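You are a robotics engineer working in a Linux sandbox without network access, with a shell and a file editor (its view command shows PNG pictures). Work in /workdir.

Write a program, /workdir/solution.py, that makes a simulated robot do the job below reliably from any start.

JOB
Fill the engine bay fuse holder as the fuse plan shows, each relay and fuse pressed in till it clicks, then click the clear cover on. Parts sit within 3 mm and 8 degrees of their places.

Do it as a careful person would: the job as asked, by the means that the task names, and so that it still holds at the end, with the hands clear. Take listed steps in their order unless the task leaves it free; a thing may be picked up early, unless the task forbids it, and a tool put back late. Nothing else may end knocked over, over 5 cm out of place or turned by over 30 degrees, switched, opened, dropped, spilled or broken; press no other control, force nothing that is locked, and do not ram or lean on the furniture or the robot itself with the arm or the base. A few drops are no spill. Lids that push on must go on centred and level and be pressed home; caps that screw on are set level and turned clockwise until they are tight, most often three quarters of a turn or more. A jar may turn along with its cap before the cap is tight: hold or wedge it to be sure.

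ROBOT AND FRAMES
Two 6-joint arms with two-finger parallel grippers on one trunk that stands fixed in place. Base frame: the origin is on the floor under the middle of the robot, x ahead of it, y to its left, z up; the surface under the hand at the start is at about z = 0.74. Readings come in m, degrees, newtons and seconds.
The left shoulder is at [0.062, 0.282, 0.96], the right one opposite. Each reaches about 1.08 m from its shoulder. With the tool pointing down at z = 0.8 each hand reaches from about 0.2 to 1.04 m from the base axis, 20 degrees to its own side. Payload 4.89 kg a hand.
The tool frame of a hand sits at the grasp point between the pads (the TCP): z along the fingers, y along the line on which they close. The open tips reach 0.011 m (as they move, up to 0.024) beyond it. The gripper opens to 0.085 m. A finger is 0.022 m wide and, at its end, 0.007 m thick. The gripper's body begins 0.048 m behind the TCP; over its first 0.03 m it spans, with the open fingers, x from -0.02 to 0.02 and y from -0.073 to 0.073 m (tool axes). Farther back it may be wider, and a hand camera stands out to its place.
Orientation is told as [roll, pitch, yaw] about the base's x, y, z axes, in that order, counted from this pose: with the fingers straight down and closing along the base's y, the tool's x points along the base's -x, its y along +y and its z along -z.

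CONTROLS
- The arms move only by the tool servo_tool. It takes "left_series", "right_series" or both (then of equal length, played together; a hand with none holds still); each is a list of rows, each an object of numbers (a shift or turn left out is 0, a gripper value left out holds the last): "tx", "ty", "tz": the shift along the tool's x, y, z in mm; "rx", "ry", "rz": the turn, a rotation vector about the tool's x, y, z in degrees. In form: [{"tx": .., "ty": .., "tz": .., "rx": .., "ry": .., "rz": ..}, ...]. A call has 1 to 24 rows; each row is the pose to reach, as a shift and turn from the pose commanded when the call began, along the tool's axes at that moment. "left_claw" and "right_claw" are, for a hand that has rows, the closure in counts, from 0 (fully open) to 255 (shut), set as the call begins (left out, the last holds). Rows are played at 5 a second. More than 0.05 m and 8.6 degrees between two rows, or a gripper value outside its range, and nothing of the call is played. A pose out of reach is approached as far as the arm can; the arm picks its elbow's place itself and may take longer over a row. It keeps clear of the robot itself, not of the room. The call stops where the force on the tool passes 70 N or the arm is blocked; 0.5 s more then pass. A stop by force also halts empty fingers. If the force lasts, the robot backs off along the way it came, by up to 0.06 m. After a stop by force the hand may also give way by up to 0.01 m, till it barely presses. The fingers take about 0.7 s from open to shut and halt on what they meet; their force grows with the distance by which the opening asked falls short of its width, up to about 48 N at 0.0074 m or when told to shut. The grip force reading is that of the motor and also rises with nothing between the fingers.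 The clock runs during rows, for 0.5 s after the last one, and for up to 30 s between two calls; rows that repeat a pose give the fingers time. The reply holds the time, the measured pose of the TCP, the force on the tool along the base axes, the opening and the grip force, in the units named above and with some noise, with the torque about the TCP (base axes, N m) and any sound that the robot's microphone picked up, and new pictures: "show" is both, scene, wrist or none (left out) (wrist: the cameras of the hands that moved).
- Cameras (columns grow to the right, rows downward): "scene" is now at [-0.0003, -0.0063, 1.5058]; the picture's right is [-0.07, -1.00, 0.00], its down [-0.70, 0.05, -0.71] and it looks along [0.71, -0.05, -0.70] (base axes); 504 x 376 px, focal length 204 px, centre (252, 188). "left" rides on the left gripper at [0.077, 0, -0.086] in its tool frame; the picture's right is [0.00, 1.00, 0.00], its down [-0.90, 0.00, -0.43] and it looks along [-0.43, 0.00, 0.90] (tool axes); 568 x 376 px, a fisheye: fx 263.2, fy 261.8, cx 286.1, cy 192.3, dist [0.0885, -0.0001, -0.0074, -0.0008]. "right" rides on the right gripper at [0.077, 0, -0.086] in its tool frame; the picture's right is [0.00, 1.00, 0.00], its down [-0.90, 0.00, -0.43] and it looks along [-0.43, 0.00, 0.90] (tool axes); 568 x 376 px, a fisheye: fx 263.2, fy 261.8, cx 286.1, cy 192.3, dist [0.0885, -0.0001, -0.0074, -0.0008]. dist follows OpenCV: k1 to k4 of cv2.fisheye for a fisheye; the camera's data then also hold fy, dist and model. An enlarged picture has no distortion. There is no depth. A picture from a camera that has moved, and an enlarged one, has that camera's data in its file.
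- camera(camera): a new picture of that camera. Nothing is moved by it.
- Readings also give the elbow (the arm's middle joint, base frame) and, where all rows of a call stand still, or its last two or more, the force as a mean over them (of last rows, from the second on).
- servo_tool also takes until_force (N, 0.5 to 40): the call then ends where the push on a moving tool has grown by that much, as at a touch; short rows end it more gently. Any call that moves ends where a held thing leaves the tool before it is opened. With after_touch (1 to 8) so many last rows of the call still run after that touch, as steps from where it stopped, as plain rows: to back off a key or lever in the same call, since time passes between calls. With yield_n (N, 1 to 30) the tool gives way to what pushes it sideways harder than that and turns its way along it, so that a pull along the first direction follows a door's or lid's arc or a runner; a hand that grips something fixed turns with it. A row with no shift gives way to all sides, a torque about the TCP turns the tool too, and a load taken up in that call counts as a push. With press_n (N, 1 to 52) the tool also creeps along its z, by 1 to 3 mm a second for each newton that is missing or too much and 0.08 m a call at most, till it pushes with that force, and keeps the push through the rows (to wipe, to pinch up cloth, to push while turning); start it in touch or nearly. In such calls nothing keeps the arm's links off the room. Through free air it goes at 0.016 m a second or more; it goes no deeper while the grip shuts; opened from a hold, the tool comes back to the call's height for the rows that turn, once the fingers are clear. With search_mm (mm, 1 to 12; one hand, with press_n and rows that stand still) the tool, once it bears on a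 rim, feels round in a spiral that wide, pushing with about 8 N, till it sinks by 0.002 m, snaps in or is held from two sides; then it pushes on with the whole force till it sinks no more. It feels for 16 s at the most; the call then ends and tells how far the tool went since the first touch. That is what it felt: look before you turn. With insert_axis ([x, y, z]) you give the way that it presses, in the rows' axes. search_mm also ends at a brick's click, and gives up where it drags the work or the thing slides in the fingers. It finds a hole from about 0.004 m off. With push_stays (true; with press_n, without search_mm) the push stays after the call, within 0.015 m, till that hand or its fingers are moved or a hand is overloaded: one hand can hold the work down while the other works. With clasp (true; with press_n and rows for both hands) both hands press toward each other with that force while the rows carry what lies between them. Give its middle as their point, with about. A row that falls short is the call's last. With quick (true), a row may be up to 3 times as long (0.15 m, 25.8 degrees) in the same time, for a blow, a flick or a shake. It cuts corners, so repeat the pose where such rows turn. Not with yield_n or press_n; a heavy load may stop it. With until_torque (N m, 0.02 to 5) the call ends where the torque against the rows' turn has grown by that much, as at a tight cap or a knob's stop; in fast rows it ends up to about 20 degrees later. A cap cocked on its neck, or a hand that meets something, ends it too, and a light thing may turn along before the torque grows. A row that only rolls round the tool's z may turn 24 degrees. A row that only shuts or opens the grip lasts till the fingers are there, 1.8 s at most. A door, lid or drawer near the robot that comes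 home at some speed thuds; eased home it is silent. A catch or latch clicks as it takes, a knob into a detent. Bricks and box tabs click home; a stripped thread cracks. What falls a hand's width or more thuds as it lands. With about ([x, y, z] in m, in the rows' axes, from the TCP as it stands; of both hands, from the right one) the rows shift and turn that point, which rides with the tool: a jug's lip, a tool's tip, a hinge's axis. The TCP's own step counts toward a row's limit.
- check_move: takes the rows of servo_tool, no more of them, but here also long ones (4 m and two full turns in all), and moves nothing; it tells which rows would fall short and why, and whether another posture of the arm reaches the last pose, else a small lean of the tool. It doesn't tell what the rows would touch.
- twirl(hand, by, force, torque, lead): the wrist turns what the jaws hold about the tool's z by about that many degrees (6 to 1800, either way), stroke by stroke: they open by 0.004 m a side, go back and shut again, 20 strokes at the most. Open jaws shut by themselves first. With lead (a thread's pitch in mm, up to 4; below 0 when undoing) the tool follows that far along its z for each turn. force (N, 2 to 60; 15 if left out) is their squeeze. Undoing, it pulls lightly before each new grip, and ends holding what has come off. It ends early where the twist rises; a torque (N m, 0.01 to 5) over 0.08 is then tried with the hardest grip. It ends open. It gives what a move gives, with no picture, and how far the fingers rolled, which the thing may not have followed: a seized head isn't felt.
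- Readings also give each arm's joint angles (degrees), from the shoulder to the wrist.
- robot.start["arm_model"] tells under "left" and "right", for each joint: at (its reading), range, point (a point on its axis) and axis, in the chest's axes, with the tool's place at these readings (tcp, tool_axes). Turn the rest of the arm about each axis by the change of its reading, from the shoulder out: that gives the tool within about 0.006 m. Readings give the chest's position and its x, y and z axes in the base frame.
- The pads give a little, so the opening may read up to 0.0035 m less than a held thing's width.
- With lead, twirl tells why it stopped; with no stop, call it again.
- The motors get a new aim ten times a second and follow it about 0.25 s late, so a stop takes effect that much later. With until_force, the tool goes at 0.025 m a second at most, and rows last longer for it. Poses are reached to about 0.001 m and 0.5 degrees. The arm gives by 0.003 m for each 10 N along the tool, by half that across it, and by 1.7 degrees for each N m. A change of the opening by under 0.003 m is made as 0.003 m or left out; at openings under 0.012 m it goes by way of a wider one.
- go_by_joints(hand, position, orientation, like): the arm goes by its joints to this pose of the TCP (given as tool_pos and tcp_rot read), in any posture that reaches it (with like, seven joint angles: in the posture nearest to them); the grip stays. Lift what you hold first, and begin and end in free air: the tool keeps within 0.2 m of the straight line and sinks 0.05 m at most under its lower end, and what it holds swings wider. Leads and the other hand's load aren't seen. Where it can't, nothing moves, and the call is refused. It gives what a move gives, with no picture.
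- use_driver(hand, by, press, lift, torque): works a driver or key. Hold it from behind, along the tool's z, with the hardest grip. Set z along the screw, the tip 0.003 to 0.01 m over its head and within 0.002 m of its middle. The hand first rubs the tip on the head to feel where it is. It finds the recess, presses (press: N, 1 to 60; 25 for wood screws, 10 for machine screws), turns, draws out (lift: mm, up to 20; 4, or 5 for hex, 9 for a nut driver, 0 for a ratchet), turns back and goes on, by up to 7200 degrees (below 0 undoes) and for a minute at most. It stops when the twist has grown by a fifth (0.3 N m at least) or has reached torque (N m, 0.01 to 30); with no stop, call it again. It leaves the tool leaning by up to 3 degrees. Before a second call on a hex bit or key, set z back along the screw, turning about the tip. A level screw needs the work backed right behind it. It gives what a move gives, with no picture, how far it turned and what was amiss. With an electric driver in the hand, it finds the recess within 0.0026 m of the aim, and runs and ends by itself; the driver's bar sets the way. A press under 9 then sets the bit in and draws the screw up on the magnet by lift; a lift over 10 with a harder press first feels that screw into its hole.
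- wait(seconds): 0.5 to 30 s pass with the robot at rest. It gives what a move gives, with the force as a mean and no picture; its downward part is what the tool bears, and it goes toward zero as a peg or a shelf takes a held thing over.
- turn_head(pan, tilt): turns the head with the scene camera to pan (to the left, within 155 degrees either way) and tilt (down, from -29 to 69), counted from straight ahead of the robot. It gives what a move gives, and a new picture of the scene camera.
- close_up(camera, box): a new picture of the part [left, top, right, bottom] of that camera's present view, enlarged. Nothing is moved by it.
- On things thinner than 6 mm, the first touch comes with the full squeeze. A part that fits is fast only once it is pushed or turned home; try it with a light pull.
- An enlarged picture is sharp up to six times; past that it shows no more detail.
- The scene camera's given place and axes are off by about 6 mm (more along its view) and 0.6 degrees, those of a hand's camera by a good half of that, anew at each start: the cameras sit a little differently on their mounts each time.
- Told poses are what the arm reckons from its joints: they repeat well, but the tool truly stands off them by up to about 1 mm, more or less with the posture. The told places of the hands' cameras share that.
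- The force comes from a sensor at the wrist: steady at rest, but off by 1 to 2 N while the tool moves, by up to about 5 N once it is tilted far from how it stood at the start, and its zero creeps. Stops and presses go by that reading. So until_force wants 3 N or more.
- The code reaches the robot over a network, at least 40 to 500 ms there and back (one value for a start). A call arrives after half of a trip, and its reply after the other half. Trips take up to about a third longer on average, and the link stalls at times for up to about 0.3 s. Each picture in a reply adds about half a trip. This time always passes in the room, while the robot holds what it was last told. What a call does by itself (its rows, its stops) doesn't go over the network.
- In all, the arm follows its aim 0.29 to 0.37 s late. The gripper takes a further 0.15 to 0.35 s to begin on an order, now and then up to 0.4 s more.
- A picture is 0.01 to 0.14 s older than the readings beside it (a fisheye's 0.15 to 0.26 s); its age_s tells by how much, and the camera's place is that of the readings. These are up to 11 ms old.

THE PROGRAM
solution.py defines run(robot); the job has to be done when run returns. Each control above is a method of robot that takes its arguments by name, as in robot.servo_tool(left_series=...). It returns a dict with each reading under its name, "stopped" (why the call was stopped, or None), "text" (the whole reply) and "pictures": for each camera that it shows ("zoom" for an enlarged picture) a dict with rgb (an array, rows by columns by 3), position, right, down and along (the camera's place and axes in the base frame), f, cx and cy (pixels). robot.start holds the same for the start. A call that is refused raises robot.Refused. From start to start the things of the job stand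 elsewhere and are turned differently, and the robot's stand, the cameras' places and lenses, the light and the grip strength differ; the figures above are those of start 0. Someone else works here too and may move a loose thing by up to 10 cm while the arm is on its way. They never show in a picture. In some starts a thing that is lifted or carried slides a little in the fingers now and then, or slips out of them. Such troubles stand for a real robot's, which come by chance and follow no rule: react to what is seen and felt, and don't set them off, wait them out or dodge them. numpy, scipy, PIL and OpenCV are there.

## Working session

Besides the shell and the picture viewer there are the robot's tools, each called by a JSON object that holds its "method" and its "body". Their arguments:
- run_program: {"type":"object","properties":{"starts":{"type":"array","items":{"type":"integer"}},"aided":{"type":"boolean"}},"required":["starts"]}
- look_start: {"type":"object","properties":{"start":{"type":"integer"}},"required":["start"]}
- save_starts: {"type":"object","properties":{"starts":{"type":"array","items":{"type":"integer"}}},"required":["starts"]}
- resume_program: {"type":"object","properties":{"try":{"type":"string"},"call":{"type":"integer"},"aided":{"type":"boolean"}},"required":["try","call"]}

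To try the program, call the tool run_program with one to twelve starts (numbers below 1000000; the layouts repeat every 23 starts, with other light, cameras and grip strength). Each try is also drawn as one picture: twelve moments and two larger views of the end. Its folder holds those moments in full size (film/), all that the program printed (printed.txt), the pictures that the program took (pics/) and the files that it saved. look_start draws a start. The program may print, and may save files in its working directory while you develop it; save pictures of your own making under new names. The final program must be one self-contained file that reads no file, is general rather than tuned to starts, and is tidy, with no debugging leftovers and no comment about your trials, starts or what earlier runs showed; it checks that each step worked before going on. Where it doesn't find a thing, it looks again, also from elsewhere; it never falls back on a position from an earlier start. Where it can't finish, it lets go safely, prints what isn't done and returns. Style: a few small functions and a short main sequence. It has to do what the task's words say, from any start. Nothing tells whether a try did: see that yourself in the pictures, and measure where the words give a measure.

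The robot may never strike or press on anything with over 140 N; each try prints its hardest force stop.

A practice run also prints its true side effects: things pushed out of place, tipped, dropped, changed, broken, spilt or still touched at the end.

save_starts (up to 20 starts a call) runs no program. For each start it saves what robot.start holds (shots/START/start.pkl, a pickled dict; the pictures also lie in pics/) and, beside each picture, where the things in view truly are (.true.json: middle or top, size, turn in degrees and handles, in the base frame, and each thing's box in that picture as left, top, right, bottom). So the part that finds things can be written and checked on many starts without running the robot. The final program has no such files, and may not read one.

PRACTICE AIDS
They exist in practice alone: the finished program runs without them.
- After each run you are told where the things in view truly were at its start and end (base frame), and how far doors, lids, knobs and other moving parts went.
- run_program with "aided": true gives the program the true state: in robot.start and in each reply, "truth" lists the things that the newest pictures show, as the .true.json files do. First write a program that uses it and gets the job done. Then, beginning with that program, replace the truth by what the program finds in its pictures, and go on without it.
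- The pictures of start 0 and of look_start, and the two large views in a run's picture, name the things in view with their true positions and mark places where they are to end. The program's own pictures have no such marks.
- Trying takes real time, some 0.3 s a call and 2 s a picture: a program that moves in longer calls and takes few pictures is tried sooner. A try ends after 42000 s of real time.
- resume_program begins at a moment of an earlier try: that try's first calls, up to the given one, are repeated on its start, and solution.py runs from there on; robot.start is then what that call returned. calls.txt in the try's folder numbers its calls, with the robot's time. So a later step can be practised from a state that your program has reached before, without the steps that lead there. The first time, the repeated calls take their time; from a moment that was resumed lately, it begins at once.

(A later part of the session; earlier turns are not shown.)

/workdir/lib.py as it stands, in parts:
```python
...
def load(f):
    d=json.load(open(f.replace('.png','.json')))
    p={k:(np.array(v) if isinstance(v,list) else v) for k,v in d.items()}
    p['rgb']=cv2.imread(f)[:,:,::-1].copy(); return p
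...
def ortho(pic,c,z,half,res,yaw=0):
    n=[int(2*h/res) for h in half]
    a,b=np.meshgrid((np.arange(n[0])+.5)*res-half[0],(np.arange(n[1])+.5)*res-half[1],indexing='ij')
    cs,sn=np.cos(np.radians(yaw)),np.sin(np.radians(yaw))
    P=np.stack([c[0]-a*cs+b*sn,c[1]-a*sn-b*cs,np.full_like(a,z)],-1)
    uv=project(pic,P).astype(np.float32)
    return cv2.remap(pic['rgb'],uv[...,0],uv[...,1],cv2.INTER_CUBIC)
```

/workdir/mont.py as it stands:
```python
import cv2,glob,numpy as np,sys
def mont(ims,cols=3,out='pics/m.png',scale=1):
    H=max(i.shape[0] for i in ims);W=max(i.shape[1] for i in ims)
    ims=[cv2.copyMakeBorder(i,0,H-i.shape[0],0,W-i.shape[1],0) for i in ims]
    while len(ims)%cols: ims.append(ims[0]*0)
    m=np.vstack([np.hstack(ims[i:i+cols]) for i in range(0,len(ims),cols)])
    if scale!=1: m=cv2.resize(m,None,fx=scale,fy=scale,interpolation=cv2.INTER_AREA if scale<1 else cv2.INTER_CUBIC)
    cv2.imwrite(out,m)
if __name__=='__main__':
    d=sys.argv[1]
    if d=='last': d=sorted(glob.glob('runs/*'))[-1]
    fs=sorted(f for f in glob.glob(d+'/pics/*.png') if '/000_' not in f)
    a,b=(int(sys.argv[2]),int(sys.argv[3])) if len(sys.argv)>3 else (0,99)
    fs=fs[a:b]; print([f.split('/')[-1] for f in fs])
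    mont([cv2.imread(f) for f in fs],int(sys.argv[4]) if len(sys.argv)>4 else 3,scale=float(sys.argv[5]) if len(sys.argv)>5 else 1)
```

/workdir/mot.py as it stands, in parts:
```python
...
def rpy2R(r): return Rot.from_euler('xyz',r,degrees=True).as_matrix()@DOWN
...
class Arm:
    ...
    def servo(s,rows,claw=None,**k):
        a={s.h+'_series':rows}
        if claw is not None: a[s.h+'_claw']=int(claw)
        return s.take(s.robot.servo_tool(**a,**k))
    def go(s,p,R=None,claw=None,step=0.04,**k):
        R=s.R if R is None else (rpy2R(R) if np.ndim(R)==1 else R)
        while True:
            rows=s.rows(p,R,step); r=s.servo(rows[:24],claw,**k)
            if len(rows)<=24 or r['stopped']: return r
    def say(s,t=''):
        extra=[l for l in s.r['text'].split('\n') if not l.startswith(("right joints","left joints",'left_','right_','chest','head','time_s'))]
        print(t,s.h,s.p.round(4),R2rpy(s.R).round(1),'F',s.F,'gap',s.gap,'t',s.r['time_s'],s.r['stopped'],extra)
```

{"method": "run_program", "body": {"starts": [0]}}

```text
start 0: the program ran to its end; ended at 49 s after 40 calls; force stops 0; side effects: none; picture: runs/007_start0/film.png
truly, at the start (base frame, m): black cube relay middle [0.743, -0.325, 0.752], turned -41.0 degrees; black cube relay middle [0.754, -0.16, 0.752], turned 2.0 degrees; grey cube relay middle [0.671, -0.433, 0.752], turned -88.0 degrees; orange cube relay middle [0.641, -0.027, 0.752], turned -174.0 degrees; grey cube relay middle [0.652, -0.152, 0.752], turned -108.0 degrees; orange cube relay middle [0.768, -0.226, 0.752], turned 41.0 degrees; red cartridge fuse middle [0.784, 0.343, 0.748], turned -170.0 degrees; green cartridge fuse middle [0.935, 0.14, 0.748], turned 133.0 degrees; blue cartridge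 fuse middle [0.791, 0.213, 0.748], turned 37.0 degrees; yellow cartridge fuse middle [0.738, 0.263, 0.748], turned -13.0 degrees; pink cartridge fuse middle [0.797, 0.073, 0.748], turned 152.0 degrees; blue cartridge fuse middle [0.715, -0.075, 0.748], turned 16.0 degrees; green cartridge fuse middle [0.667, 0.197, 0.748], turned 37.0 degrees; pink cartridge fuse middle [0.67, 0.064, 0.748], turned 8.0 degrees; red cartridge fuse middle [0.68, 0.39, 0.748], turned -120.0 degrees; yellow cartridge fuse middle [0.99, 0.291, 0.748], turned 68.0 degrees
truly, at the end (base frame, m): black cube relay middle [0.743, -0.325, 0.752], turned -41.0 degrees; black cube relay middle [0.754, -0.16, 0.752], turned 2.0 degrees; grey cube relay middle [0.671, -0.433, 0.752], turned -88.0 degrees; orange cube relay middle [0.641, -0.027, 0.752], turned -174.0 degrees; grey cube relay middle [0.652, -0.152, 0.752], turned -108.0 degrees; orange cube relay middle [0.768, -0.226, 0.752], turned 41.0 degrees; red cartridge fuse middle [0.784, 0.343, 0.748], turned -170.0 degrees; green cartridge fuse middle [0.935, 0.14, 0.748], turned 133.0 degrees; blue cartridge fuse middle [0.791, 0.213, 0.748], turned 37.0 degrees; yellow cartridge fuse middle [0.738, 0.263, 0.748], turned -13.0 degrees; pink cartridge fuse middle [0.797, 0.073, 0.748], turned 152.0 degrees; blue cartridge fuse middle [0.862, -0.088, 0.79], turned 90.0 degrees; green cartridge fuse middle [0.667, 0.197, 0.748], turned 37.0 degrees; pink cartridge fuse middle [0.67, 0.064, 0.748], turned 8.0 degrees; red cartridge fuse middle [0.68, 0.39, 0.748], turned -120.0 degrees; yellow cartridge fuse middle [0.99, 0.291, 0.748], turned 68.0 degrees
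at right [ 0.721  -0.0954  0.7675] [  0.1  45.1 -73.8] F [-0.9 -0.2 -0.5] gap 0.0392 t 17.6 None []
shut right [ 0.7209 -0.0954  0.7675] [  0.1  45.1 -73.9] F [-1.  -0.1 -0.3] gap 0.022 t 19.4 None []
up right [ 0.7208 -0.0956  0.8469] [ -0.   45.1 -73.9] F [-0.8 -0.2 -0.4] gap 0.022 t 20.5 None []
over right [ 0.8426 -0.0884  0.8279] [ -0.1 -45.1   0.5] F [-2.1 -1.2 -1.1] gap 0.022 t 26.3 None []
0.0 right [ 0.8421 -0.0885  0.822 ] [ -0.1 -45.1   0.5] F [-1.8 -1.  -0.8] gap 0.022 t 27.9 None []
-0.002 right [ 0.8427 -0.0884  0.8201] [  0.  -44.7   0. ] F [-0.5 -0.8  0.7] gap 0.022 t 29.1 None []
-0.004 right [ 0.8424 -0.0886  0.819 ] [ -0.1 -45.    0.5] F [ 0.5 -0.4  1.4] gap 0.022 t 30.2 None []
-0.006 right [ 0.8425 -0.0883  0.8165] [  0.1 -45.2  -0. ] F [ 0.2 -0.9  4.2] gap 0.022 t 31.5 None []
-0.007 right [ 0.8424 -0.0886  0.8159] [  0.2 -45.1   0.2] F [ 0.6 -1.3  6.2] gap 0.022 t 32.6 None []
open right [ 0.8424 -0.0887  0.8159] [  0.3 -45.1   0.2] F [-2.9 -1.3 -0.4] gap 0.0308 t 34.7 None []
touch right [ 0.8527 -0.0883  0.8337] [ -0.3 -44.7   0.6] F [-1.6 -1.1  0.4] gap 0.0 t 40.2 stopped in row 5 (right hand): the force on the tool changed by as much as was asked; the commanded pose now lies on the row's line, as far along as the tool got ["stopped in row 5 (right hand): the force on the tool changed by as much as was asked; the commanded pose now lies on the row's line, as far along as the tool got"]
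h [-3.11283988e-04  6.84938628e-05  2.25169417e-02]
1 right [ 0.8526 -0.0883  0.8336] [ -0.3 -44.8   0.6] F [-1.6 -1.3  2.3] gap 0.0 t 41.2 None []
h [-0.0004  0.0001  0.0224]
2 right [ 0.8525 -0.0883  0.8336] [ -0.3 -45.    0.5] F [-1.8 -1.6  5.4] gap 0.0 t 42.1 None []
h [-0.0004  0.0001  0.0225]
3 right [ 0.8529 -0.088   0.833 ] [ -0.3 -45.1   0.5] F [-1.9 -1.5  8. ] gap 0.0 t 43.0 None []
h [0.0001 0.0004 0.0219]
4 right [ 0.8532 -0.0879  0.8324] [ -0.3 -45.2   0.5] F [-1.8 -1.4  9.5] gap 0.0 t 44.0 None []
h [0.0004 0.0005 0.0213]
5 right [ 0.853  -0.088   0.8308] [ -0.3 -45.2   0.5] F [-2.4 -1.7  9.2] gap 0.0 t 44.9 None []
h [0.0002 0.0004 0.0197]
6 right [ 0.8531 -0.0882  0.8296] [ -0.3 -45.2   0.5] F [-2.6 -1.6  9.1] gap 0.0 t 45.9 None []
h [0.0003 0.0002 0.0185]
7 right [ 0.8532 -0.0881  0.8285] [ -0.3 -45.2   0.5] F [-2.8 -2.  11. ] gap 0.0 t 46.8 None ['heard: snap']
h [0.0004 0.0003 0.0174]
8 right [ 0.8531 -0.0883  0.8283] [ -0.2 -45.4   0.4] F [-3.5 -2.8 13.9] gap 0.0 t 47.7 None []
h [0.0004 0.0001 0.0172]
```

```bash
cd /workdir; python3 mont.py last 0 9 3 0.85
```

```text
['005_zoom.png', '008_zoom.png', '013_zoom.png', '017_zoom.png', '022_zoom.png', '029_zoom.png', '031_zoom.png', '048_zoom.png']
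```

View /workdir/pics/m.png

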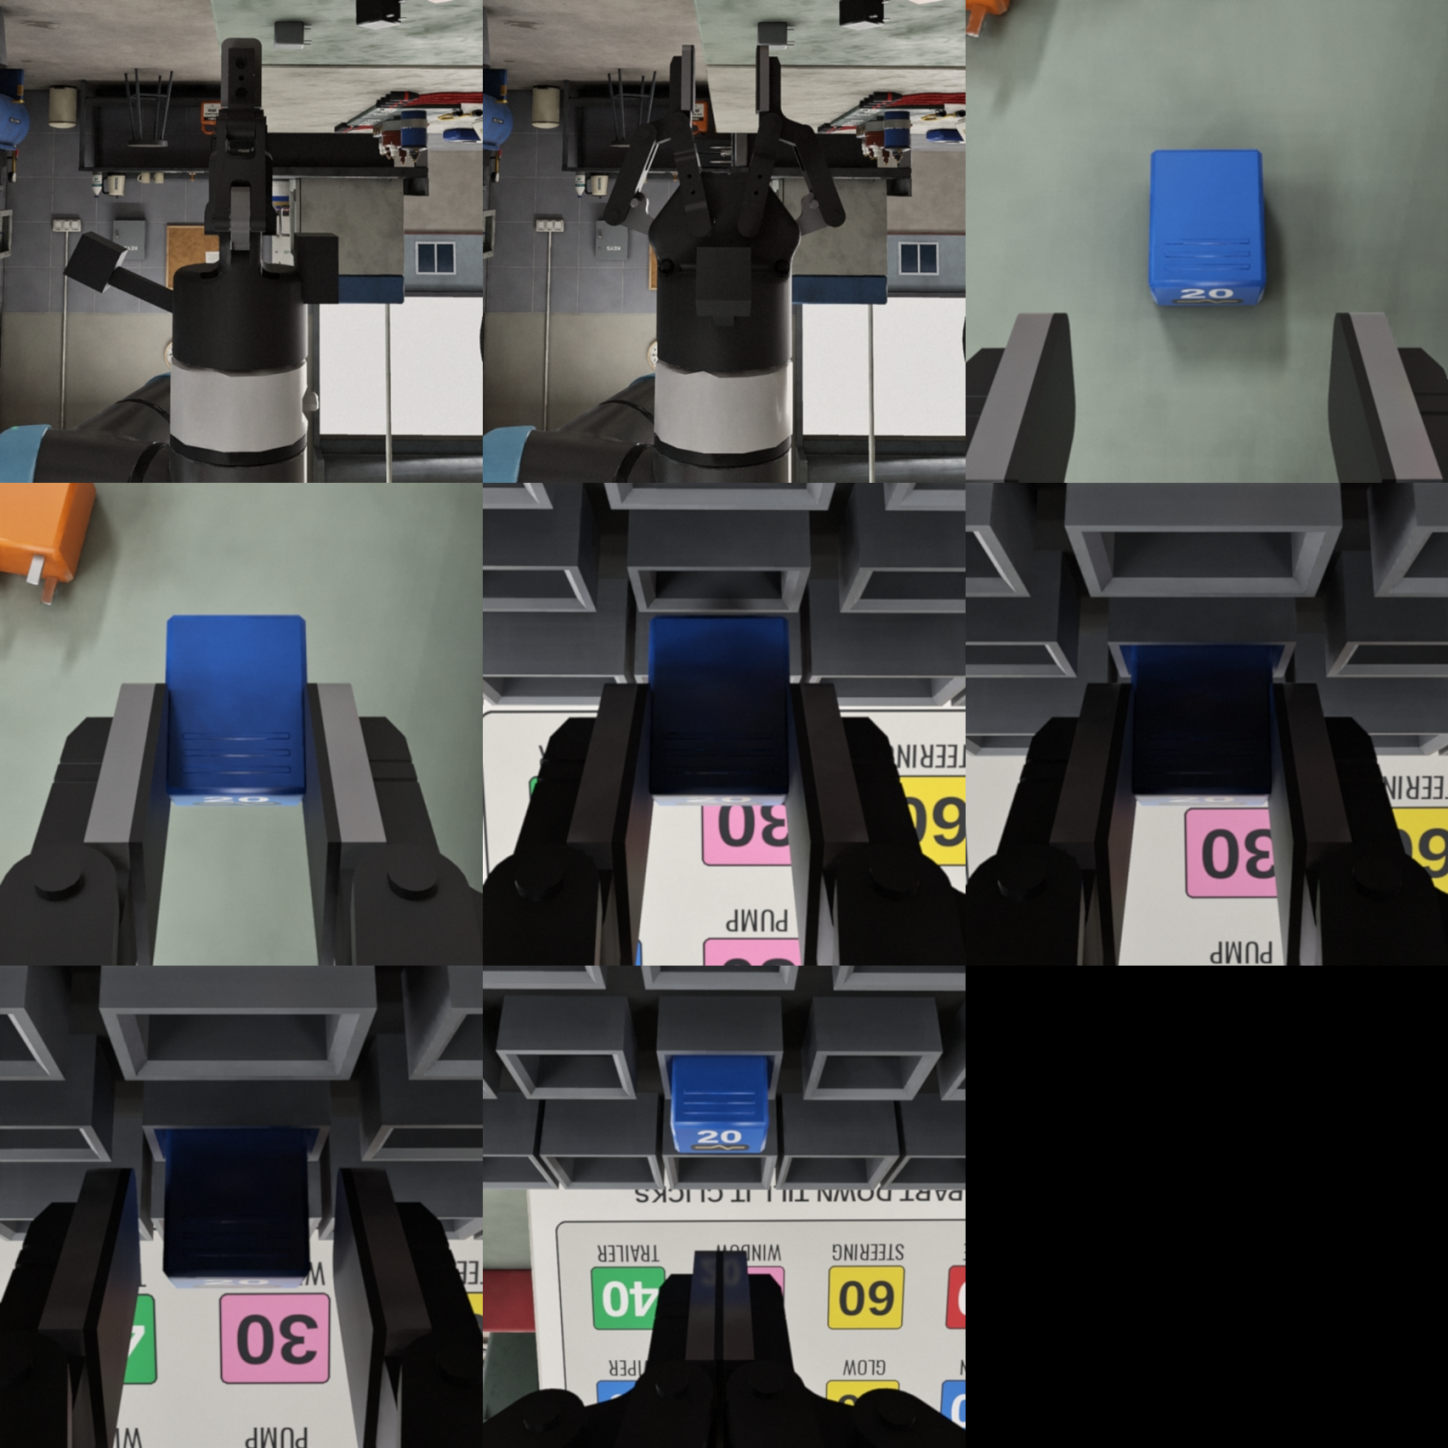

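```bash
cd /workdir; cat > body.py <<'E'
def claw(g): return int(np.clip(round((0.087-g)/0.000346),0,255))
def Rz(a): return Rot.from_euler('z',a,degrees=True).as_matrix()
def Ry(a): return Rot.from_euler('y',a,degrees=True).as_matrix()
def run(robot):
    A=Arm(robot,'right'); B=Arm(robot,'left')
    c=np.array([0.743,-0.325,0.752]); yaw=-41; th=45
    a=Rz(yaw)@[0,-1,0]; n=np.array([0,0,1.])
    z=-(np.cos(np.radians(th))*a+np.sin(np.radians(th))*n); x=-np.sin(np.radians(th))*a+np.cos(np.radians(th))*n
    R=np.stack([x,np.cross(z,x),z],1)
    T=c+0.014*a-0.002*n; p=T-0.0237*z
    A.go(p-0.05*z+[0,0,0.03],R,claw=claw(0.045)); A.go(p-0.04*z,R)
    robot.close_up(camera='right',box=[216,130,356,270])
    A.go(p,R,step=0.01); A.say('at')
    A.servo([{}]*2,claw=255); A.say('shut')
    off=A.R.T@(c-A.p); offR=A.R.T@np.stack([-n,np.cross(a,-n),a],1)
    A.go(p+[0,0,0.10]); A.say('up')
    robot.close_up(camera='right',box=[216,160,356,300])
    S=np.array([0.8618,-0.0702,0.793])+Rz(0.1)@[0.0498,-1.5*0.0364,0]
    Rg=Rz(0.1)@offR.T
    def pose(h): return S+[0,0,h+0.019]-Rg@off
    A.go(pose(0.03),Rg); A.go(pose(0.006),Rg); A.go(pose(0.006),Rg); A.say('over')
    robot.close_up(camera='right',box=[216,160,356,300])
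    for h in np.arange(0,-0.026,-0.002):
        A.go(pose(h),Rg,step=0.002); print(round(h,3),(A.p+A.R@off-S-[0,0,0.019]).round(4),A.F)
        if A.F[2]>5: break
    robot.close_up(camera='right',box=[216,160,356,300])
    A.servo([{}]*2,claw=claw(0.036)); A.say('open')
    A.go(A.p+[0,0,0.03]); A.servo([{}]*3,claw=255)
    corner=np.array([0.011,0,0.0237])
    top=lambda h: S+[0,0,h]-Rg@corner
    A.go(top(0.04),Rg)
    A.go(top(0.008),Rg,step=0.002,until_force=4); print('h',(A.p+A.R@corner-S).round(4))
    for i in range(1,12):
        A.servo([dict(zip(('tx','ty','tz'),A.R.T@[0,0,-1.5]))]); print('h',(A.p+A.R@corner-S).round(4),A.F,'snap' in A.r['text'])
        if A.F[2]>45: break
    A.go(top(0.06),Rg)
    robot.close_up(camera='right',box=[186,100,386,300])
    # cover
    A.go([0.90,-0.33,0.90],[0,-20,0],claw=0)
    c=np.array([0.999,-0.37,0.81]); R=Rz(-27)@rpy2R([0,-20,0])
    A.go(c+[0,0,0.06]-0.0237*R[:,2],R,claw=claw(0.04)); A.say('cov')
    robot.close_up(camera='right',box=[136,30,436,330])
    A.go(c+[0,0,-0.011]-0.0237*R[:,2],R,step=0.005,until_force=5); A.say('cov')
    A.servo([{}]*2,claw=255); A.say('shut')
    off=A.R.T@(c-[0,0,0.07]-A.p); offR=A.R.T@Rz(-27)
    A.go(A.p+[0,0,0.10]); A.say('up')
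    robot.close_up(camera='right',box=[136,30,436,330])
    H=np.array([0.865,-0.0702,0.74]); Rg=Rz(90)@offR.T
    A.go(H+[-0.05,-0.1,0.10]-Rg@off,Rg); A.say('mid')
    A.go(H+[0,0,0.08]-Rg@off,Rg); A.say('over')
    robot.close_up(camera='right',box=[136,30,436,330])
    A.go(H+[0,0,0.05]-Rg@off,Rg); A.say('over')
    A.go(H+[0,0,0.0]-Rg@off,Rg,step=0.003,until_force=5); print('h',(A.p+A.R@off-H).round(4),A.F)
    robot.close_up(camera='right',box=[136,30,436,330])
    for i in range(1,12):
        A.servo([dict(zip(('tx','ty','tz'),A.R.T@[0,0,-1.5]))]); print('h',(A.p+A.R@off-H).round(4),A.F,'heard' in A.r['text'])
        if A.F[2]>40: break
    A.servo([{}]*2,claw=claw(0.04));A.go(A.p+[0,0,0.08])
    robot.close_up(camera='right',box=[136,30,436,330])
    robot.close_up(camera='scene',box=[208,145,292,208])
E
cat mot.py body.py > solution.py
```

```text
(no output)
```

{"method": "run_program", "body": {"starts": [0]}}

```text
start 0: the program ran to its end; ended at 83 s after 67 calls; force stops 0; side effects: none; picture: runs/008_start0/film.png
truly, at the start (base frame, m): black cube relay middle [0.743, -0.325, 0.752], turned -41.0 degrees; black cube relay middle [0.754, -0.16, 0.752], turned 2.0 degrees; grey cube relay middle [0.671, -0.433, 0.752], turned -88.0 degrees; orange cube relay middle [0.641, -0.027, 0.752], turned -174.0 degrees; grey cube relay middle [0.652, -0.152, 0.752], turned -108.0 degrees; orange cube relay middle [0.768, -0.226, 0.752], turned 41.0 degrees; red cartridge fuse middle [0.784, 0.343, 0.748], turned -170.0 degrees; green cartridge fuse middle [0.935, 0.14, 0.748], turned 133.0 degrees; blue cartridge fuse middle [0.791, 0.213, 0.748], turned 37.0 degrees; yellow cartridge fuse middle [0.738, 0.263, 0.748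], turned -13.0 degrees; pink cartridge fuse middle [0.797, 0.073, 0.748], turned 152.0 degrees; blue cartridge fuse middle [0.715, -0.075, 0.748], turned 16.0 degrees; green cartridge fuse middle [0.667, 0.197, 0.748], turned 37.0 degrees; pink cartridge fuse middle [0.67, 0.064, 0.748], turned 8.0 degrees; red cartridge fuse middle [0.68, 0.39, 0.748], turned -120.0 degrees; yellow cartridge fuse middle [0.99, 0.291, 0.748], turned 68.0 degrees
truly, at the end (base frame, m): black cube relay middle [0.912, -0.124, 0.796], turned 90.0 degrees; black cube relay middle [0.754, -0.16, 0.752], turned 2.0 degrees; grey cube relay middle [0.671, -0.433, 0.752], turned -88.0 degrees; orange cube relay middle [0.641, -0.027, 0.752], turned -174.0 degrees; grey cube relay middle [0.652, -0.152, 0.752], turned -108.0 degrees; orange cube relay middle [0.768, -0.226, 0.752], turned 41.0 degrees; red cartridge fuse middle [0.784, 0.343, 0.748], turned -170.0 degrees; green cartridge fuse middle [0.935, 0.14, 0.748], turned 133.0 degrees; blue cartridge fuse middle [0.791, 0.213, 0.748], turned 37.0 degrees; yellow cartridge fuse middle [0.738, 0.263, 0.748], turned -13.0 degrees; pink cartridge fuse middle [0.797, 0.073, 0.748], turned 152.0 degrees; blue cartridge fuse middle [0.715, -0.075, 0.748], turned 16.0 degrees; green cartridge fuse middle [0.667, 0.197, 0.748], turned 37.0 degrees; pink cartridge fuse middle [0.67, 0.064, 0.748], turned 8.0 degrees; red cartridge fuse middle [0.68, 0.39, 0.748], turned -120.0 degrees; yellow cartridge fuse middle [0.99, 0.291, 0.748], turned 68.0 degrees
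t [ 0.8971 -0.124   0.849 ] [  0.7 -44.6  -0.6] F [-1.8 -0.9 -1.3] gap 0.028 t 16.6 None []
0.0 [ 0.0003 -0.0003 -0.0001] [-1.9 -0.6 -1.2]
-0.002 [-0.0005  0.0001 -0.0021] [-1.9  0.  -0.9]
-0.004 [ 0.0007 -0.0004 -0.0042] [-2.2 -0.5 -0.5]
-0.006 [-0.0005 -0.0003 -0.0063] [-2.4 -0.9 -0.8]
-0.008 [ 0.0006  0.0011 -0.0074] [-2.  -1.7 -0.8]
-0.01 [-0.0004 -0.0009 -0.0102] [-1.8 -0.3 -1.2]
-0.012 [ 0.0003 -0.0002 -0.0119] [-2.8 -0.7  0.9]
-0.014 [ 0.0004 -0.0002 -0.0125] [-1.7 -1.8  2.7]
-0.016 [ 0.0002 -0.0004 -0.0135] [-0.8 -3.5  6.4]
open right [ 0.8968 -0.1248  0.8297] [  0.5 -45.3  -0.2] F [-1.9 -0.3 -0.3] gap 0.0368 t 28.8 None []
h [ 0.0006 -0.0002  0.0244]
h [ 0.0005 -0.0002  0.0244] [-1.7 -1.   2.3] False
h [ 0.0005 -0.0002  0.0243] [-2.2 -1.2  5.4] False
h [ 0.0006 -0.0001  0.0242] [-2.  -1.5  8.1] False
h [ 0.0008 -0.0001  0.024 ] [-2.  -1.4  9.8] False
h [-0.     -0.0001  0.0237] [-2.  -1.8 11.3] False
h [ 0.0003 -0.      0.0236] [-1.9 -1.8 13.2] False
h [ 0.0009 -0.0001  0.0232] [-1.9 -1.6 15.5] False
h [ 0.0005 -0.0001  0.023 ] [-1.8 -2.1 17.2] False
h [ 0.0008 -0.0003  0.0226] [-1.6 -2.1 18.1] False
h [ 0.0006 -0.0002  0.0224] [-1.6 -2.3 19.9] False
h [ 0.001  -0.0002  0.022 ] [-1.9 -2.3 21.3] False
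cov right [ 0.9924 -0.3663  0.8917] [ -0.4 -20.  -27.3] F [-0.8  0.4 -0.9] gap 0.0396 t 50.5 None []
cov right [ 0.9921 -0.3663  0.822 ] [  0.3 -20.3 -27. ] F [-0.3 -0.1  0.2] gap 0.0396 t 54.4 None []
shut right [ 0.992  -0.3663  0.822 ] [  0.4 -20.3 -27.1] F [-0.8  0.2  0. ] gap 0.014 t 56.1 None []
up right [ 0.992  -0.3666  0.9221] [  0.3 -20.2 -27. ] F [-0.3  1.1 -2.5] gap 0.014 t 57.4 None []
mid right [ 0.8148 -0.1776  0.9215] [  0.7 -20.1  89.9] F [-0.5 -0.3 -2.1] gap 0.014 t 61.5 None []
over right [ 0.8649 -0.0794  0.9026] [  0.2 -20.1  90. ] F [-0.8 -0.5 -1.9] gap 0.014 t 63.7 None []
over right [ 0.8653 -0.0766  0.8715] [  0.2 -20.6  90. ] F [-1.2 -0.5 -2.3] gap 0.014 t 65.7 None []
h [0.0006 0.0004 0.0309] [-0.8 -0.9 -1.4]
h [0.0006 0.0004 0.0308] [-0.6 -0.4  1.8] False
h [0.0006 0.0004 0.0308] [-0.7 -0.3  4.4] False
h [0.0005 0.0003 0.0307] [1.4 0.1 7.8] False
h [0.0005 0.0005 0.0307] [-2.1 -1.8  9.7] False
h [0.0008 0.0004 0.0307] [-1.8 -0.4 13. ] False
h [0.0007 0.0002 0.0307] [ 0.2 -0.2 14.9] False
h [0.0009 0.0003 0.0306] [-3.6 -2.  18.4] False
h [0.0008 0.0002 0.0306] [-0.9 -0.1 19.9] False
h [0.0008 0.0003 0.0306] [-1.8 -2.1 23.3] False
h [0.0009 0.0004 0.0306] [-2.4 -2.5 25. ] False
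h [0.0009 0.0004 0.0306] [-2.8 -2.5 27. ] False
```

```bash
cd /workdir; python3 mont.py last 0 12 4 0.75
```

```text
['004_zoom.png', '008_zoom.png', '014_zoom.png', '026_zoom.png', '047_zoom.png', '051_zoom.png', '056_zoom.png', '060_zoom.png', '064_zoom.png', '080_zoom.png', '081_zoom.png']
```

View /workdir/pics/m.png

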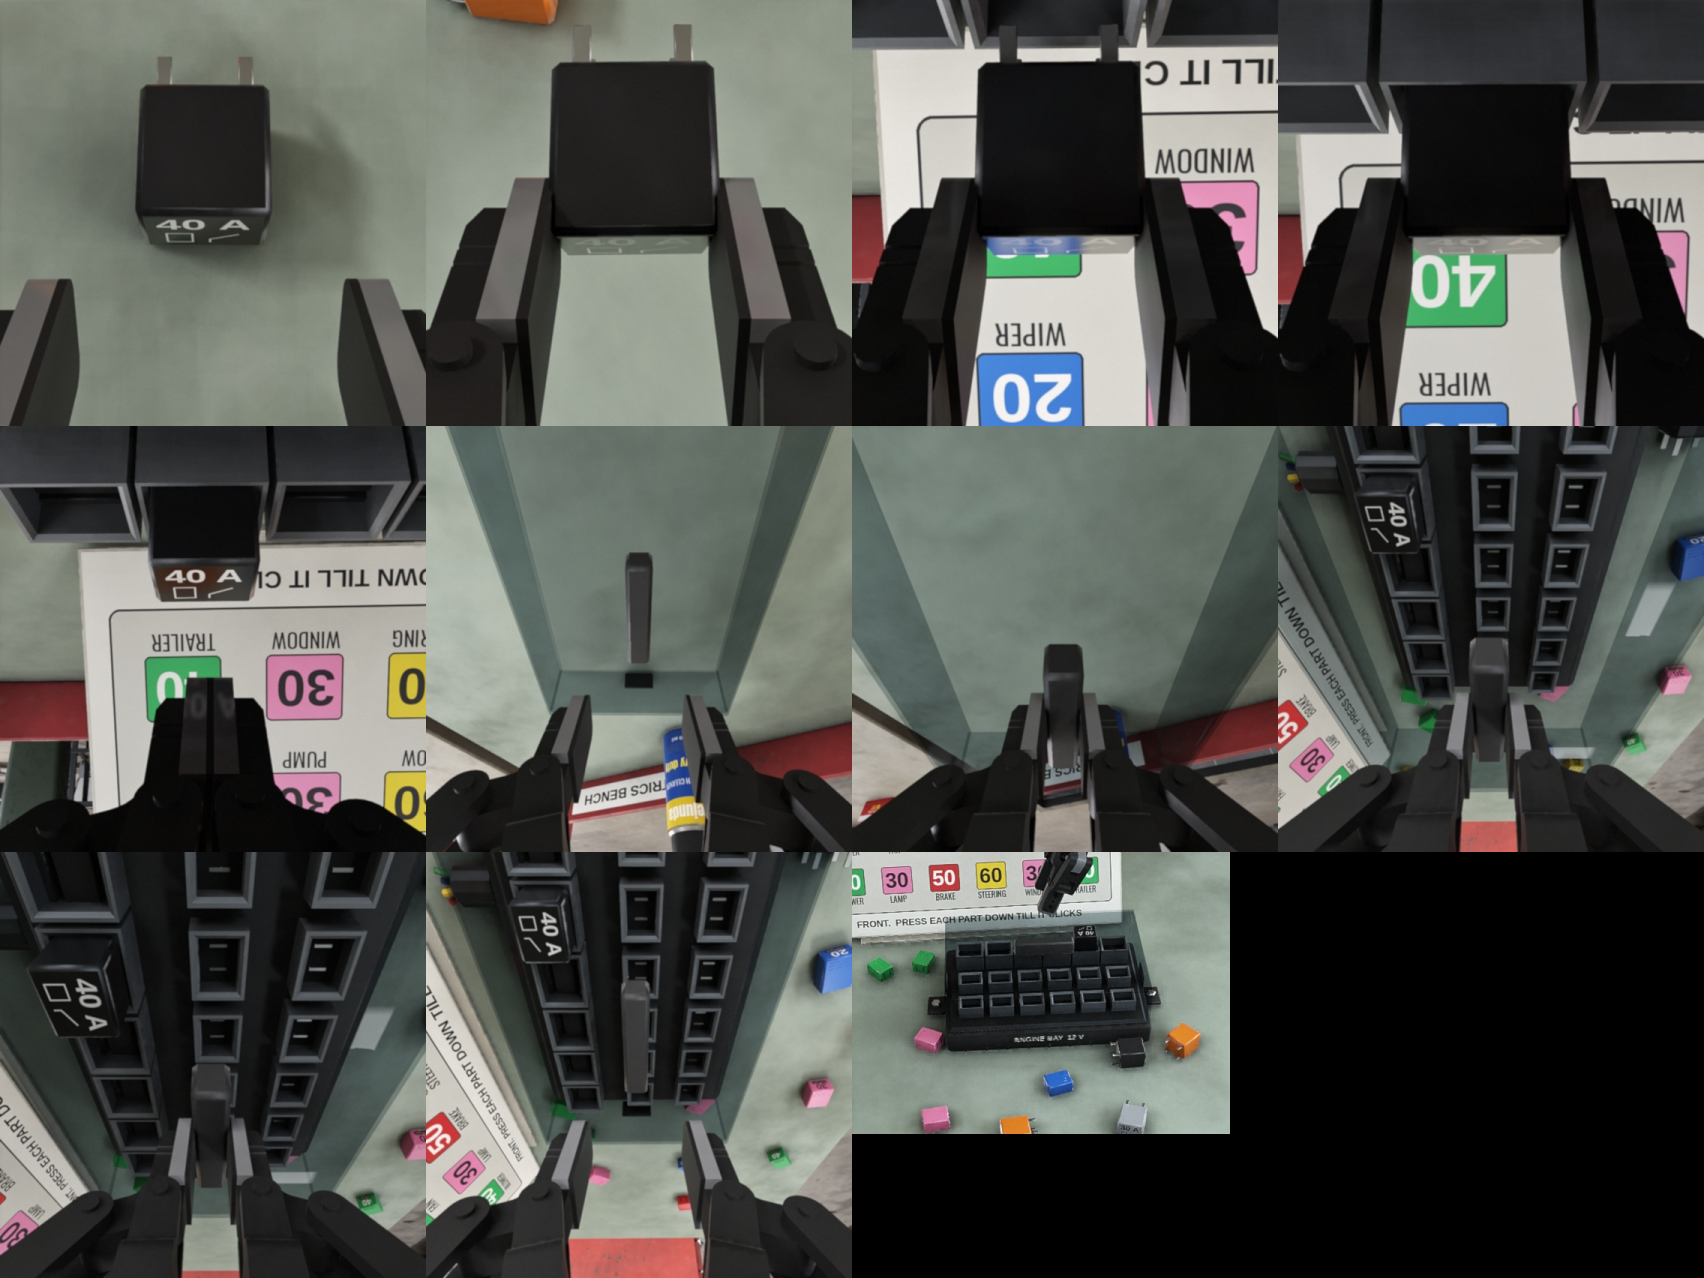

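```bash
cd /workdir; cat >> lib.py <<'E'
def corr(pic,c):
    R=np.stack([pic['right'],pic['down'],pic['along']],1)
    u,_,vt=np.linalg.svd(R);R=u@vt
    R2=R@Rot.from_rotvec(c[3:]).as_matrix()
    q=dict(pic); q.update(position=pic['position']+R@c[:3],right=R2[:,0],down=R2[:,1],along=R2[:,2]); return q
def L(run,n,c=None):
    p=load(glob.glob(f'runs/{run:03d}_*/pics/{n:03d}_*.png')[0]); return p if c is None else corr(p,c)
def grid(im,step):
    im=im.copy()
    for i in range(0,im.shape[0],step): im[i,::4]=(0,255,255)
    for i in range(0,im.shape[1],step): im[::4,i]=(0,255,255)
    return im
def gam(im,g=0.55): return ((im/255.)**g*255).astype(np.uint8)
E
python3 -c "
from lib import *
from mont import mont
c=np.array([0.0002,0,-0.0016,0.002,0.003,0.001])
ims=[]
for r,n in ((5,8),(5,14),(5,3),(5,21)):
    ims.append(grid(gam(ortho(L(r,n,c),(0.862,-0.07),0.772,(0.1,0.14),0.00033333)[:,:,::-1]),30))
mont(ims,2)
"

```

```text
(no output)
```

View /workdir/pics/m.png

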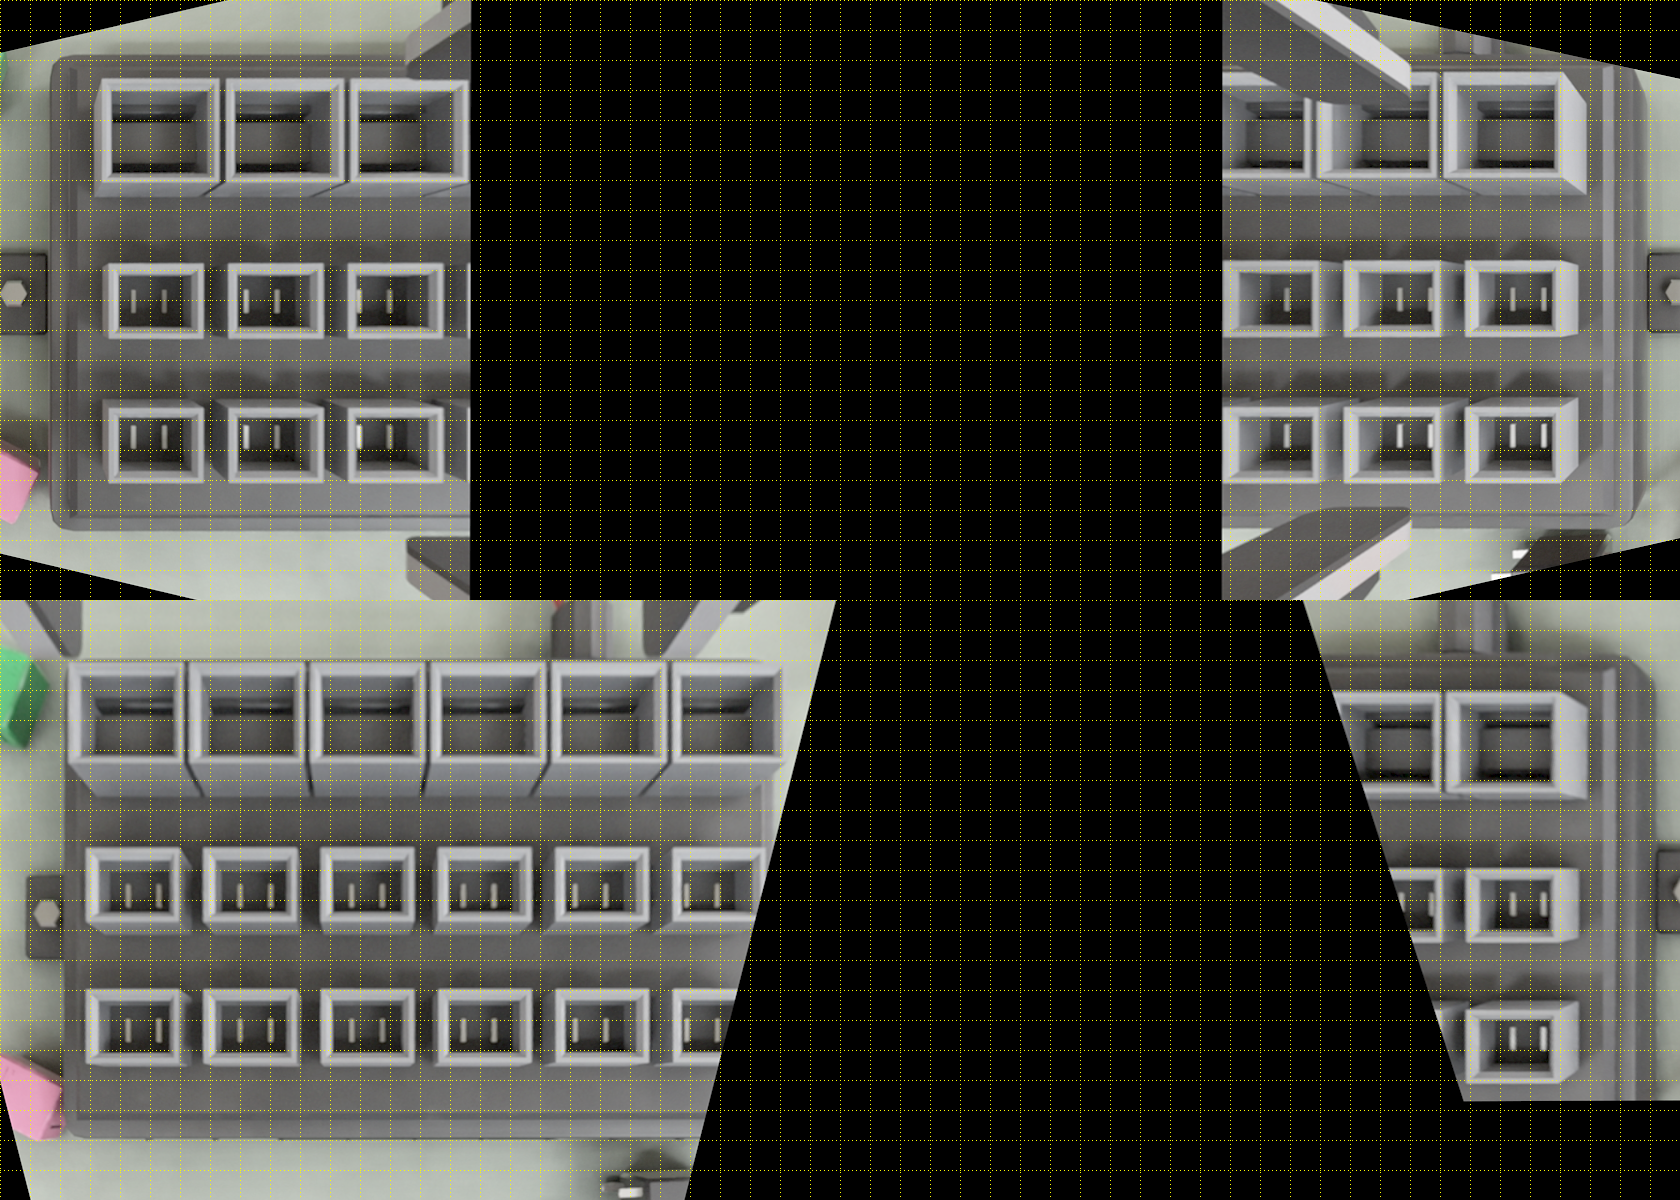

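```bash
cd /workdir; cat runs/008_start0/calls.txt | tr '\n' ';' | sed 's/servo_tool/s/g'; python3 - <<'E'
import re
s=open('/workdir/body.py').read()
a=s.index("    for i in range(1,12):\n        A.servo([dict(zip(('tx','ty','tz'),A.R.T@[0,0,-1.5]))]); print('h',(A.p+A.R@corner")
b=s.index("    A.go(top(0.06),Rg)")
s=s[:a]+"""    for f in (15,25,35,45):
        A.servo([{}]*6,press_n=f,insert_axis=list(A.R.T@[0,0,-1.])); print(f,'h',(A.p+A.R@corner-S).round(4)); A.say()
"""+s[b:]
a=s.index("    for i in range(1,12):\n        A.servo([dict(zip(('tx','ty','tz'),A.R.T@[0,0,-1.5]))]); print('h',(A.p+A.R@off")
b=s.index("    A.servo([{}]*2,claw=claw(0.04));A.go(A.p+[0,0,0.08])")
s=s[:a]+"""    for f in (20,30,40,50):
        A.servo([{}]*8,press_n=f,insert_axis=list(A.R.T@[0,0,-1.])); print(f,'h',(A.p+A.R@off-H).round(4),A.r['right_moment']); A.say()
"""+s[b:]
s=s.replace("H=np.array([0.865,-0.0702,0.74])","H=np.array([0.8643,-0.0704,0.74])")
s=re.sub(r"    robot.close_up\(camera='right'.*\n","",s)
open('/workdir/body.py','w').write(s)
E
cat mot.py body.py > solution.py
```

```text
1 4.2 s s;2 5.1 s s;3 5.2 s close_up;4 6.8 s s;5 8.8 s s;6 10.1 s s;7 10.2 s close_up;8 14.8 s s;9 15.7 s s;10 16.6 s s;11 16.8 s close_up;12 18.1 s s;13 19.1 s s;14 20.2 s s;15 21.1 s s;16 22.1 s s;17 23.2 s s;18 24.4 s s;19 25.5 s s;20 26.7 s s;21 26.8 s close_up;22 28.8 s s;23 29.7 s s;24 31.6 s s;25 32.6 s s;26 35.4 s s;27 36.4 s s;28 37.3 s s;29 38.2 s s;30 39.2 s s;31 40.2 s s;32 41.1 s s;33 42.1 s s;34 43.0 s s;35 43.9 s s;36 44.9 s s;37 45.8 s s;38 46.7 s s;39 46.8 s close_up;40 48.8 s s;41 50.5 s s;42 50.6 s close_up;43 54.4 s s;44 56.1 s s;45 57.4 s s;46 57.5 s close_up;47 61.5 s s;48 63.7 s s;49 63.8 s close_up;50 65.7 s s;51 68.1 s s;52 68.2 s close_up;53 69.2 s s;54 70.1 s s;55 71.0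 s s;56 72.0 s s;57 72.9 s s;58 73.9 s s;59 74.8 s s;60 75.8 s s;61 76.7 s s;62 77.6 s s;63 78.6 s s;64 81.6 s s;65 82.7 s s;66 82.8 s close_up;67 83.0 s close_up;
```

{"method": "run_program", "body": {"starts": [0]}}

```text
start 0: the program ran to its end; ended at 78 s after 43 calls; force stops 0; side effects: none; picture: runs/009_start0/film.png
truly, at the start (base frame, m): black cube relay middle [0.743, -0.325, 0.752], turned -41.0 degrees; black cube relay middle [0.754, -0.16, 0.752], turned 2.0 degrees; grey cube relay middle [0.671, -0.433, 0.752], turned -88.0 degrees; orange cube relay middle [0.641, -0.027, 0.752], turned -174.0 degrees; grey cube relay middle [0.652, -0.152, 0.752], turned -108.0 degrees; orange cube relay middle [0.768, -0.226, 0.752], turned 41.0 degrees; red cartridge fuse middle [0.784, 0.343, 0.748], turned -170.0 degrees; green cartridge fuse middle [0.935, 0.14, 0.748], turned 133.0 degrees; blue cartridge fuse middle [0.791, 0.213, 0.748], turned 37.0 degrees; yellow cartridge fuse middle [0.738, 0.263, 0.748], turned -13.0 degrees; pink cartridge fuse middle [0.797, 0.073, 0.748], turned 152.0 degrees; blue cartridge fuse middle [0.715, -0.075, 0.748], turned 16.0 degrees; green cartridge fuse middle [0.667, 0.197, 0.748], turned 37.0 degrees; pink cartridge fuse middle [0.67, 0.064, 0.748], turned 8.0 degrees; red cartridge fuse middle [0.68, 0.39, 0.748], turned -120.0 degrees; yellow cartridge fuse middle [0.99, 0.291, 0.748], turned 68.0 degrees
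truly, at the end (base frame, m): black cube relay middle [0.912, -0.125, 0.792], turned 90.0 degrees; black cube relay middle [0.754, -0.16, 0.752], turned 2.0 degrees; grey cube relay middle [0.671, -0.433, 0.752], turned -88.0 degrees; orange cube relay middle [0.641, -0.027, 0.752], turned -174.0 degrees; grey cube relay middle [0.652, -0.152, 0.752], turned -108.0 degrees; orange cube relay middle [0.768, -0.226, 0.752], turned 41.0 degrees; red cartridge fuse middle [0.784, 0.343, 0.748], turned -170.0 degrees; green cartridge fuse middle [0.935, 0.14, 0.748], turned 133.0 degrees; blue cartridge fuse middle [0.791, 0.213, 0.748], turned 37.0 degrees; yellow cartridge fuse middle [0.738, 0.263, 0.748], turned -13.0 degrees; pink cartridge fuse middle [0.797, 0.073, 0.748], turned 152.0 degrees; blue cartridge fuse middle [0.715, -0.075, 0.748], turned 16.0 degrees; green cartridge fuse middle [0.667, 0.197, 0.748], turned 37.0 degrees; pink cartridge fuse middle [0.67, 0.064, 0.748], turned 8.0 degrees; red cartridge fuse middle [0.68, 0.39, 0.748], turned -120.0 degrees; yellow cartridge fuse middle [0.99, 0.291, 0.748], turned 68.0 degrees
  0.8486] [  0.7 -45.   -0.8] F [-2.4 -0.2 -1.5] gap 0.028 t 16.1 None []
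0.0 [ 0.0001  0.0007 -0.0001] [-2.4 -0.8 -0.2]
-0.002 [ 0.0006  0.0001 -0.0018] [-1.9 -0.4 -0.6]
-0.004 [-0.     -0.0003 -0.0039] [-1.4 -0.7 -0.6]
-0.006 [-0.0004 -0.     -0.006 ] [-1.8 -1.4 -0.8]
-0.008 [ 0.0002  0.0001 -0.0083] [-1.6 -1.2 -1.5]
-0.01 [ 0.0003 -0.     -0.0094] [-1.6 -0.7 -1.2]
-0.012 [ 0.0001 -0.0003 -0.0119] [-3.6 -1.1  0.4]
-0.014 [ 0.0002 -0.     -0.0126] [ 1.1 -2.3  1.6]
-0.016 [ 0.0003 -0.0002 -0.0133] [ 1.  -1.8  5.9]
open right [ 0.8966 -0.1254  0.8295] [  0.8 -45.3  -0.8] F [-2. -1. -1.] gap 0.0368 t 28.0 None []
h [-0.0006  0.0009  0.0243]
15 h [0.0005 0.0006 0.0231]
 right [ 0.9028 -0.1242  0.8405] [  0.5 -46.   -0.6] F [-2.9  0.1 15.7] gap 0.0 t 36.6 None []
25 h [0.0004 0.0009 0.0215]
 right [ 0.9024 -0.1239  0.8388] [  0.6 -46.6  -0.7] F [-4.3  0.3 24.7] gap 0.0 t 38.5 None []
35 h [0.0001 0.0011 0.0177]
 right [ 0.9019 -0.1238  0.8349] [  0.7 -47.1  -0.7] F [-6.  -0.5 34.9] gap 0.0 t 40.4 None ['heard: snap']
45 h [-0.0003  0.0011  0.0174]
 right [ 0.9013 -0.1238  0.8345] [  0.7 -47.7  -0.8] F [-7.5 -1.3 46.1] gap 0.0 t 42.4 None []
cov right [ 0.9921 -0.3667  0.8921] [ -0.2 -19.9 -27.2] F [-1.6 -0.4 -0.1] gap 0.0396 t 47.0 None []
cov right [ 0.9921 -0.3658  0.8214] [  0.2 -20.  -26.8] F [-0.8  0.1  0.4] gap 0.0396 t 50.7 None []
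shut right [ 0.9922 -0.3659  0.8215] [  0.3 -19.9 -26.8] F [-1.1 -0.2  0.4] gap 0.014 t 52.5 None []
up right [ 0.9922 -0.3664  0.9212] [  0.2 -19.8 -26.8] F [-0.7 -0.2 -2.7] gap 0.014 t 53.8 None []
mid right [ 0.8135 -0.1773  0.9208] [ -0.1 -19.6  90.1] F [ 0.1  0.4 -2. ] gap 0.014 t 57.5 None []
over right [ 0.8636 -0.0796  0.9014] [  0.5 -20.1  90.4] F [-0.3  0.1 -2.7] gap 0.014 t 60.0 None []
over right [ 0.8635 -0.0766  0.8711] [ -0.  -20.   90.1] F [-0.5 -0.5 -1.4] gap 0.014 t 61.8 None []
h [0.0014 0.0005 0.0275] [-0.3  0.6 -1.9]
20 h [0.0015 0.0005 0.0273] [-0.17, 0.1, -0.06]
 right [ 0.8651 -0.0781  0.8488] [  0.2 -20.1  90. ] F [-1.3  0.2 17.8] gap 0.014 t 66.8 None []
30 h [0.0022 0.0004 0.0272] [-0.24, 0.17, -0.05]
 right [ 0.8655 -0.0782  0.8487] [  0.  -20.1  90.1] F [-3.2 -0.1 28.4] gap 0.014 t 69.1 None []
40 h [0.0021 0.0003 0.0259] [-0.23, 0.35, -0.01]
 right [ 0.865  -0.0784  0.8473] [ -0.3 -20.2  90.1] F [-7.4 -3.1 37.1] gap 0.014 t 71.4 None ['heard: snap']
50 h [0.0022 0.0007 0.0258] [-0.08, 0.21, -0.06]
 right [ 0.865  -0.0785  0.8472] [ -0.4 -20.5  90.2] F [-11.5  -3.8  48.2] gap 0.014 t 73.8 None []
```

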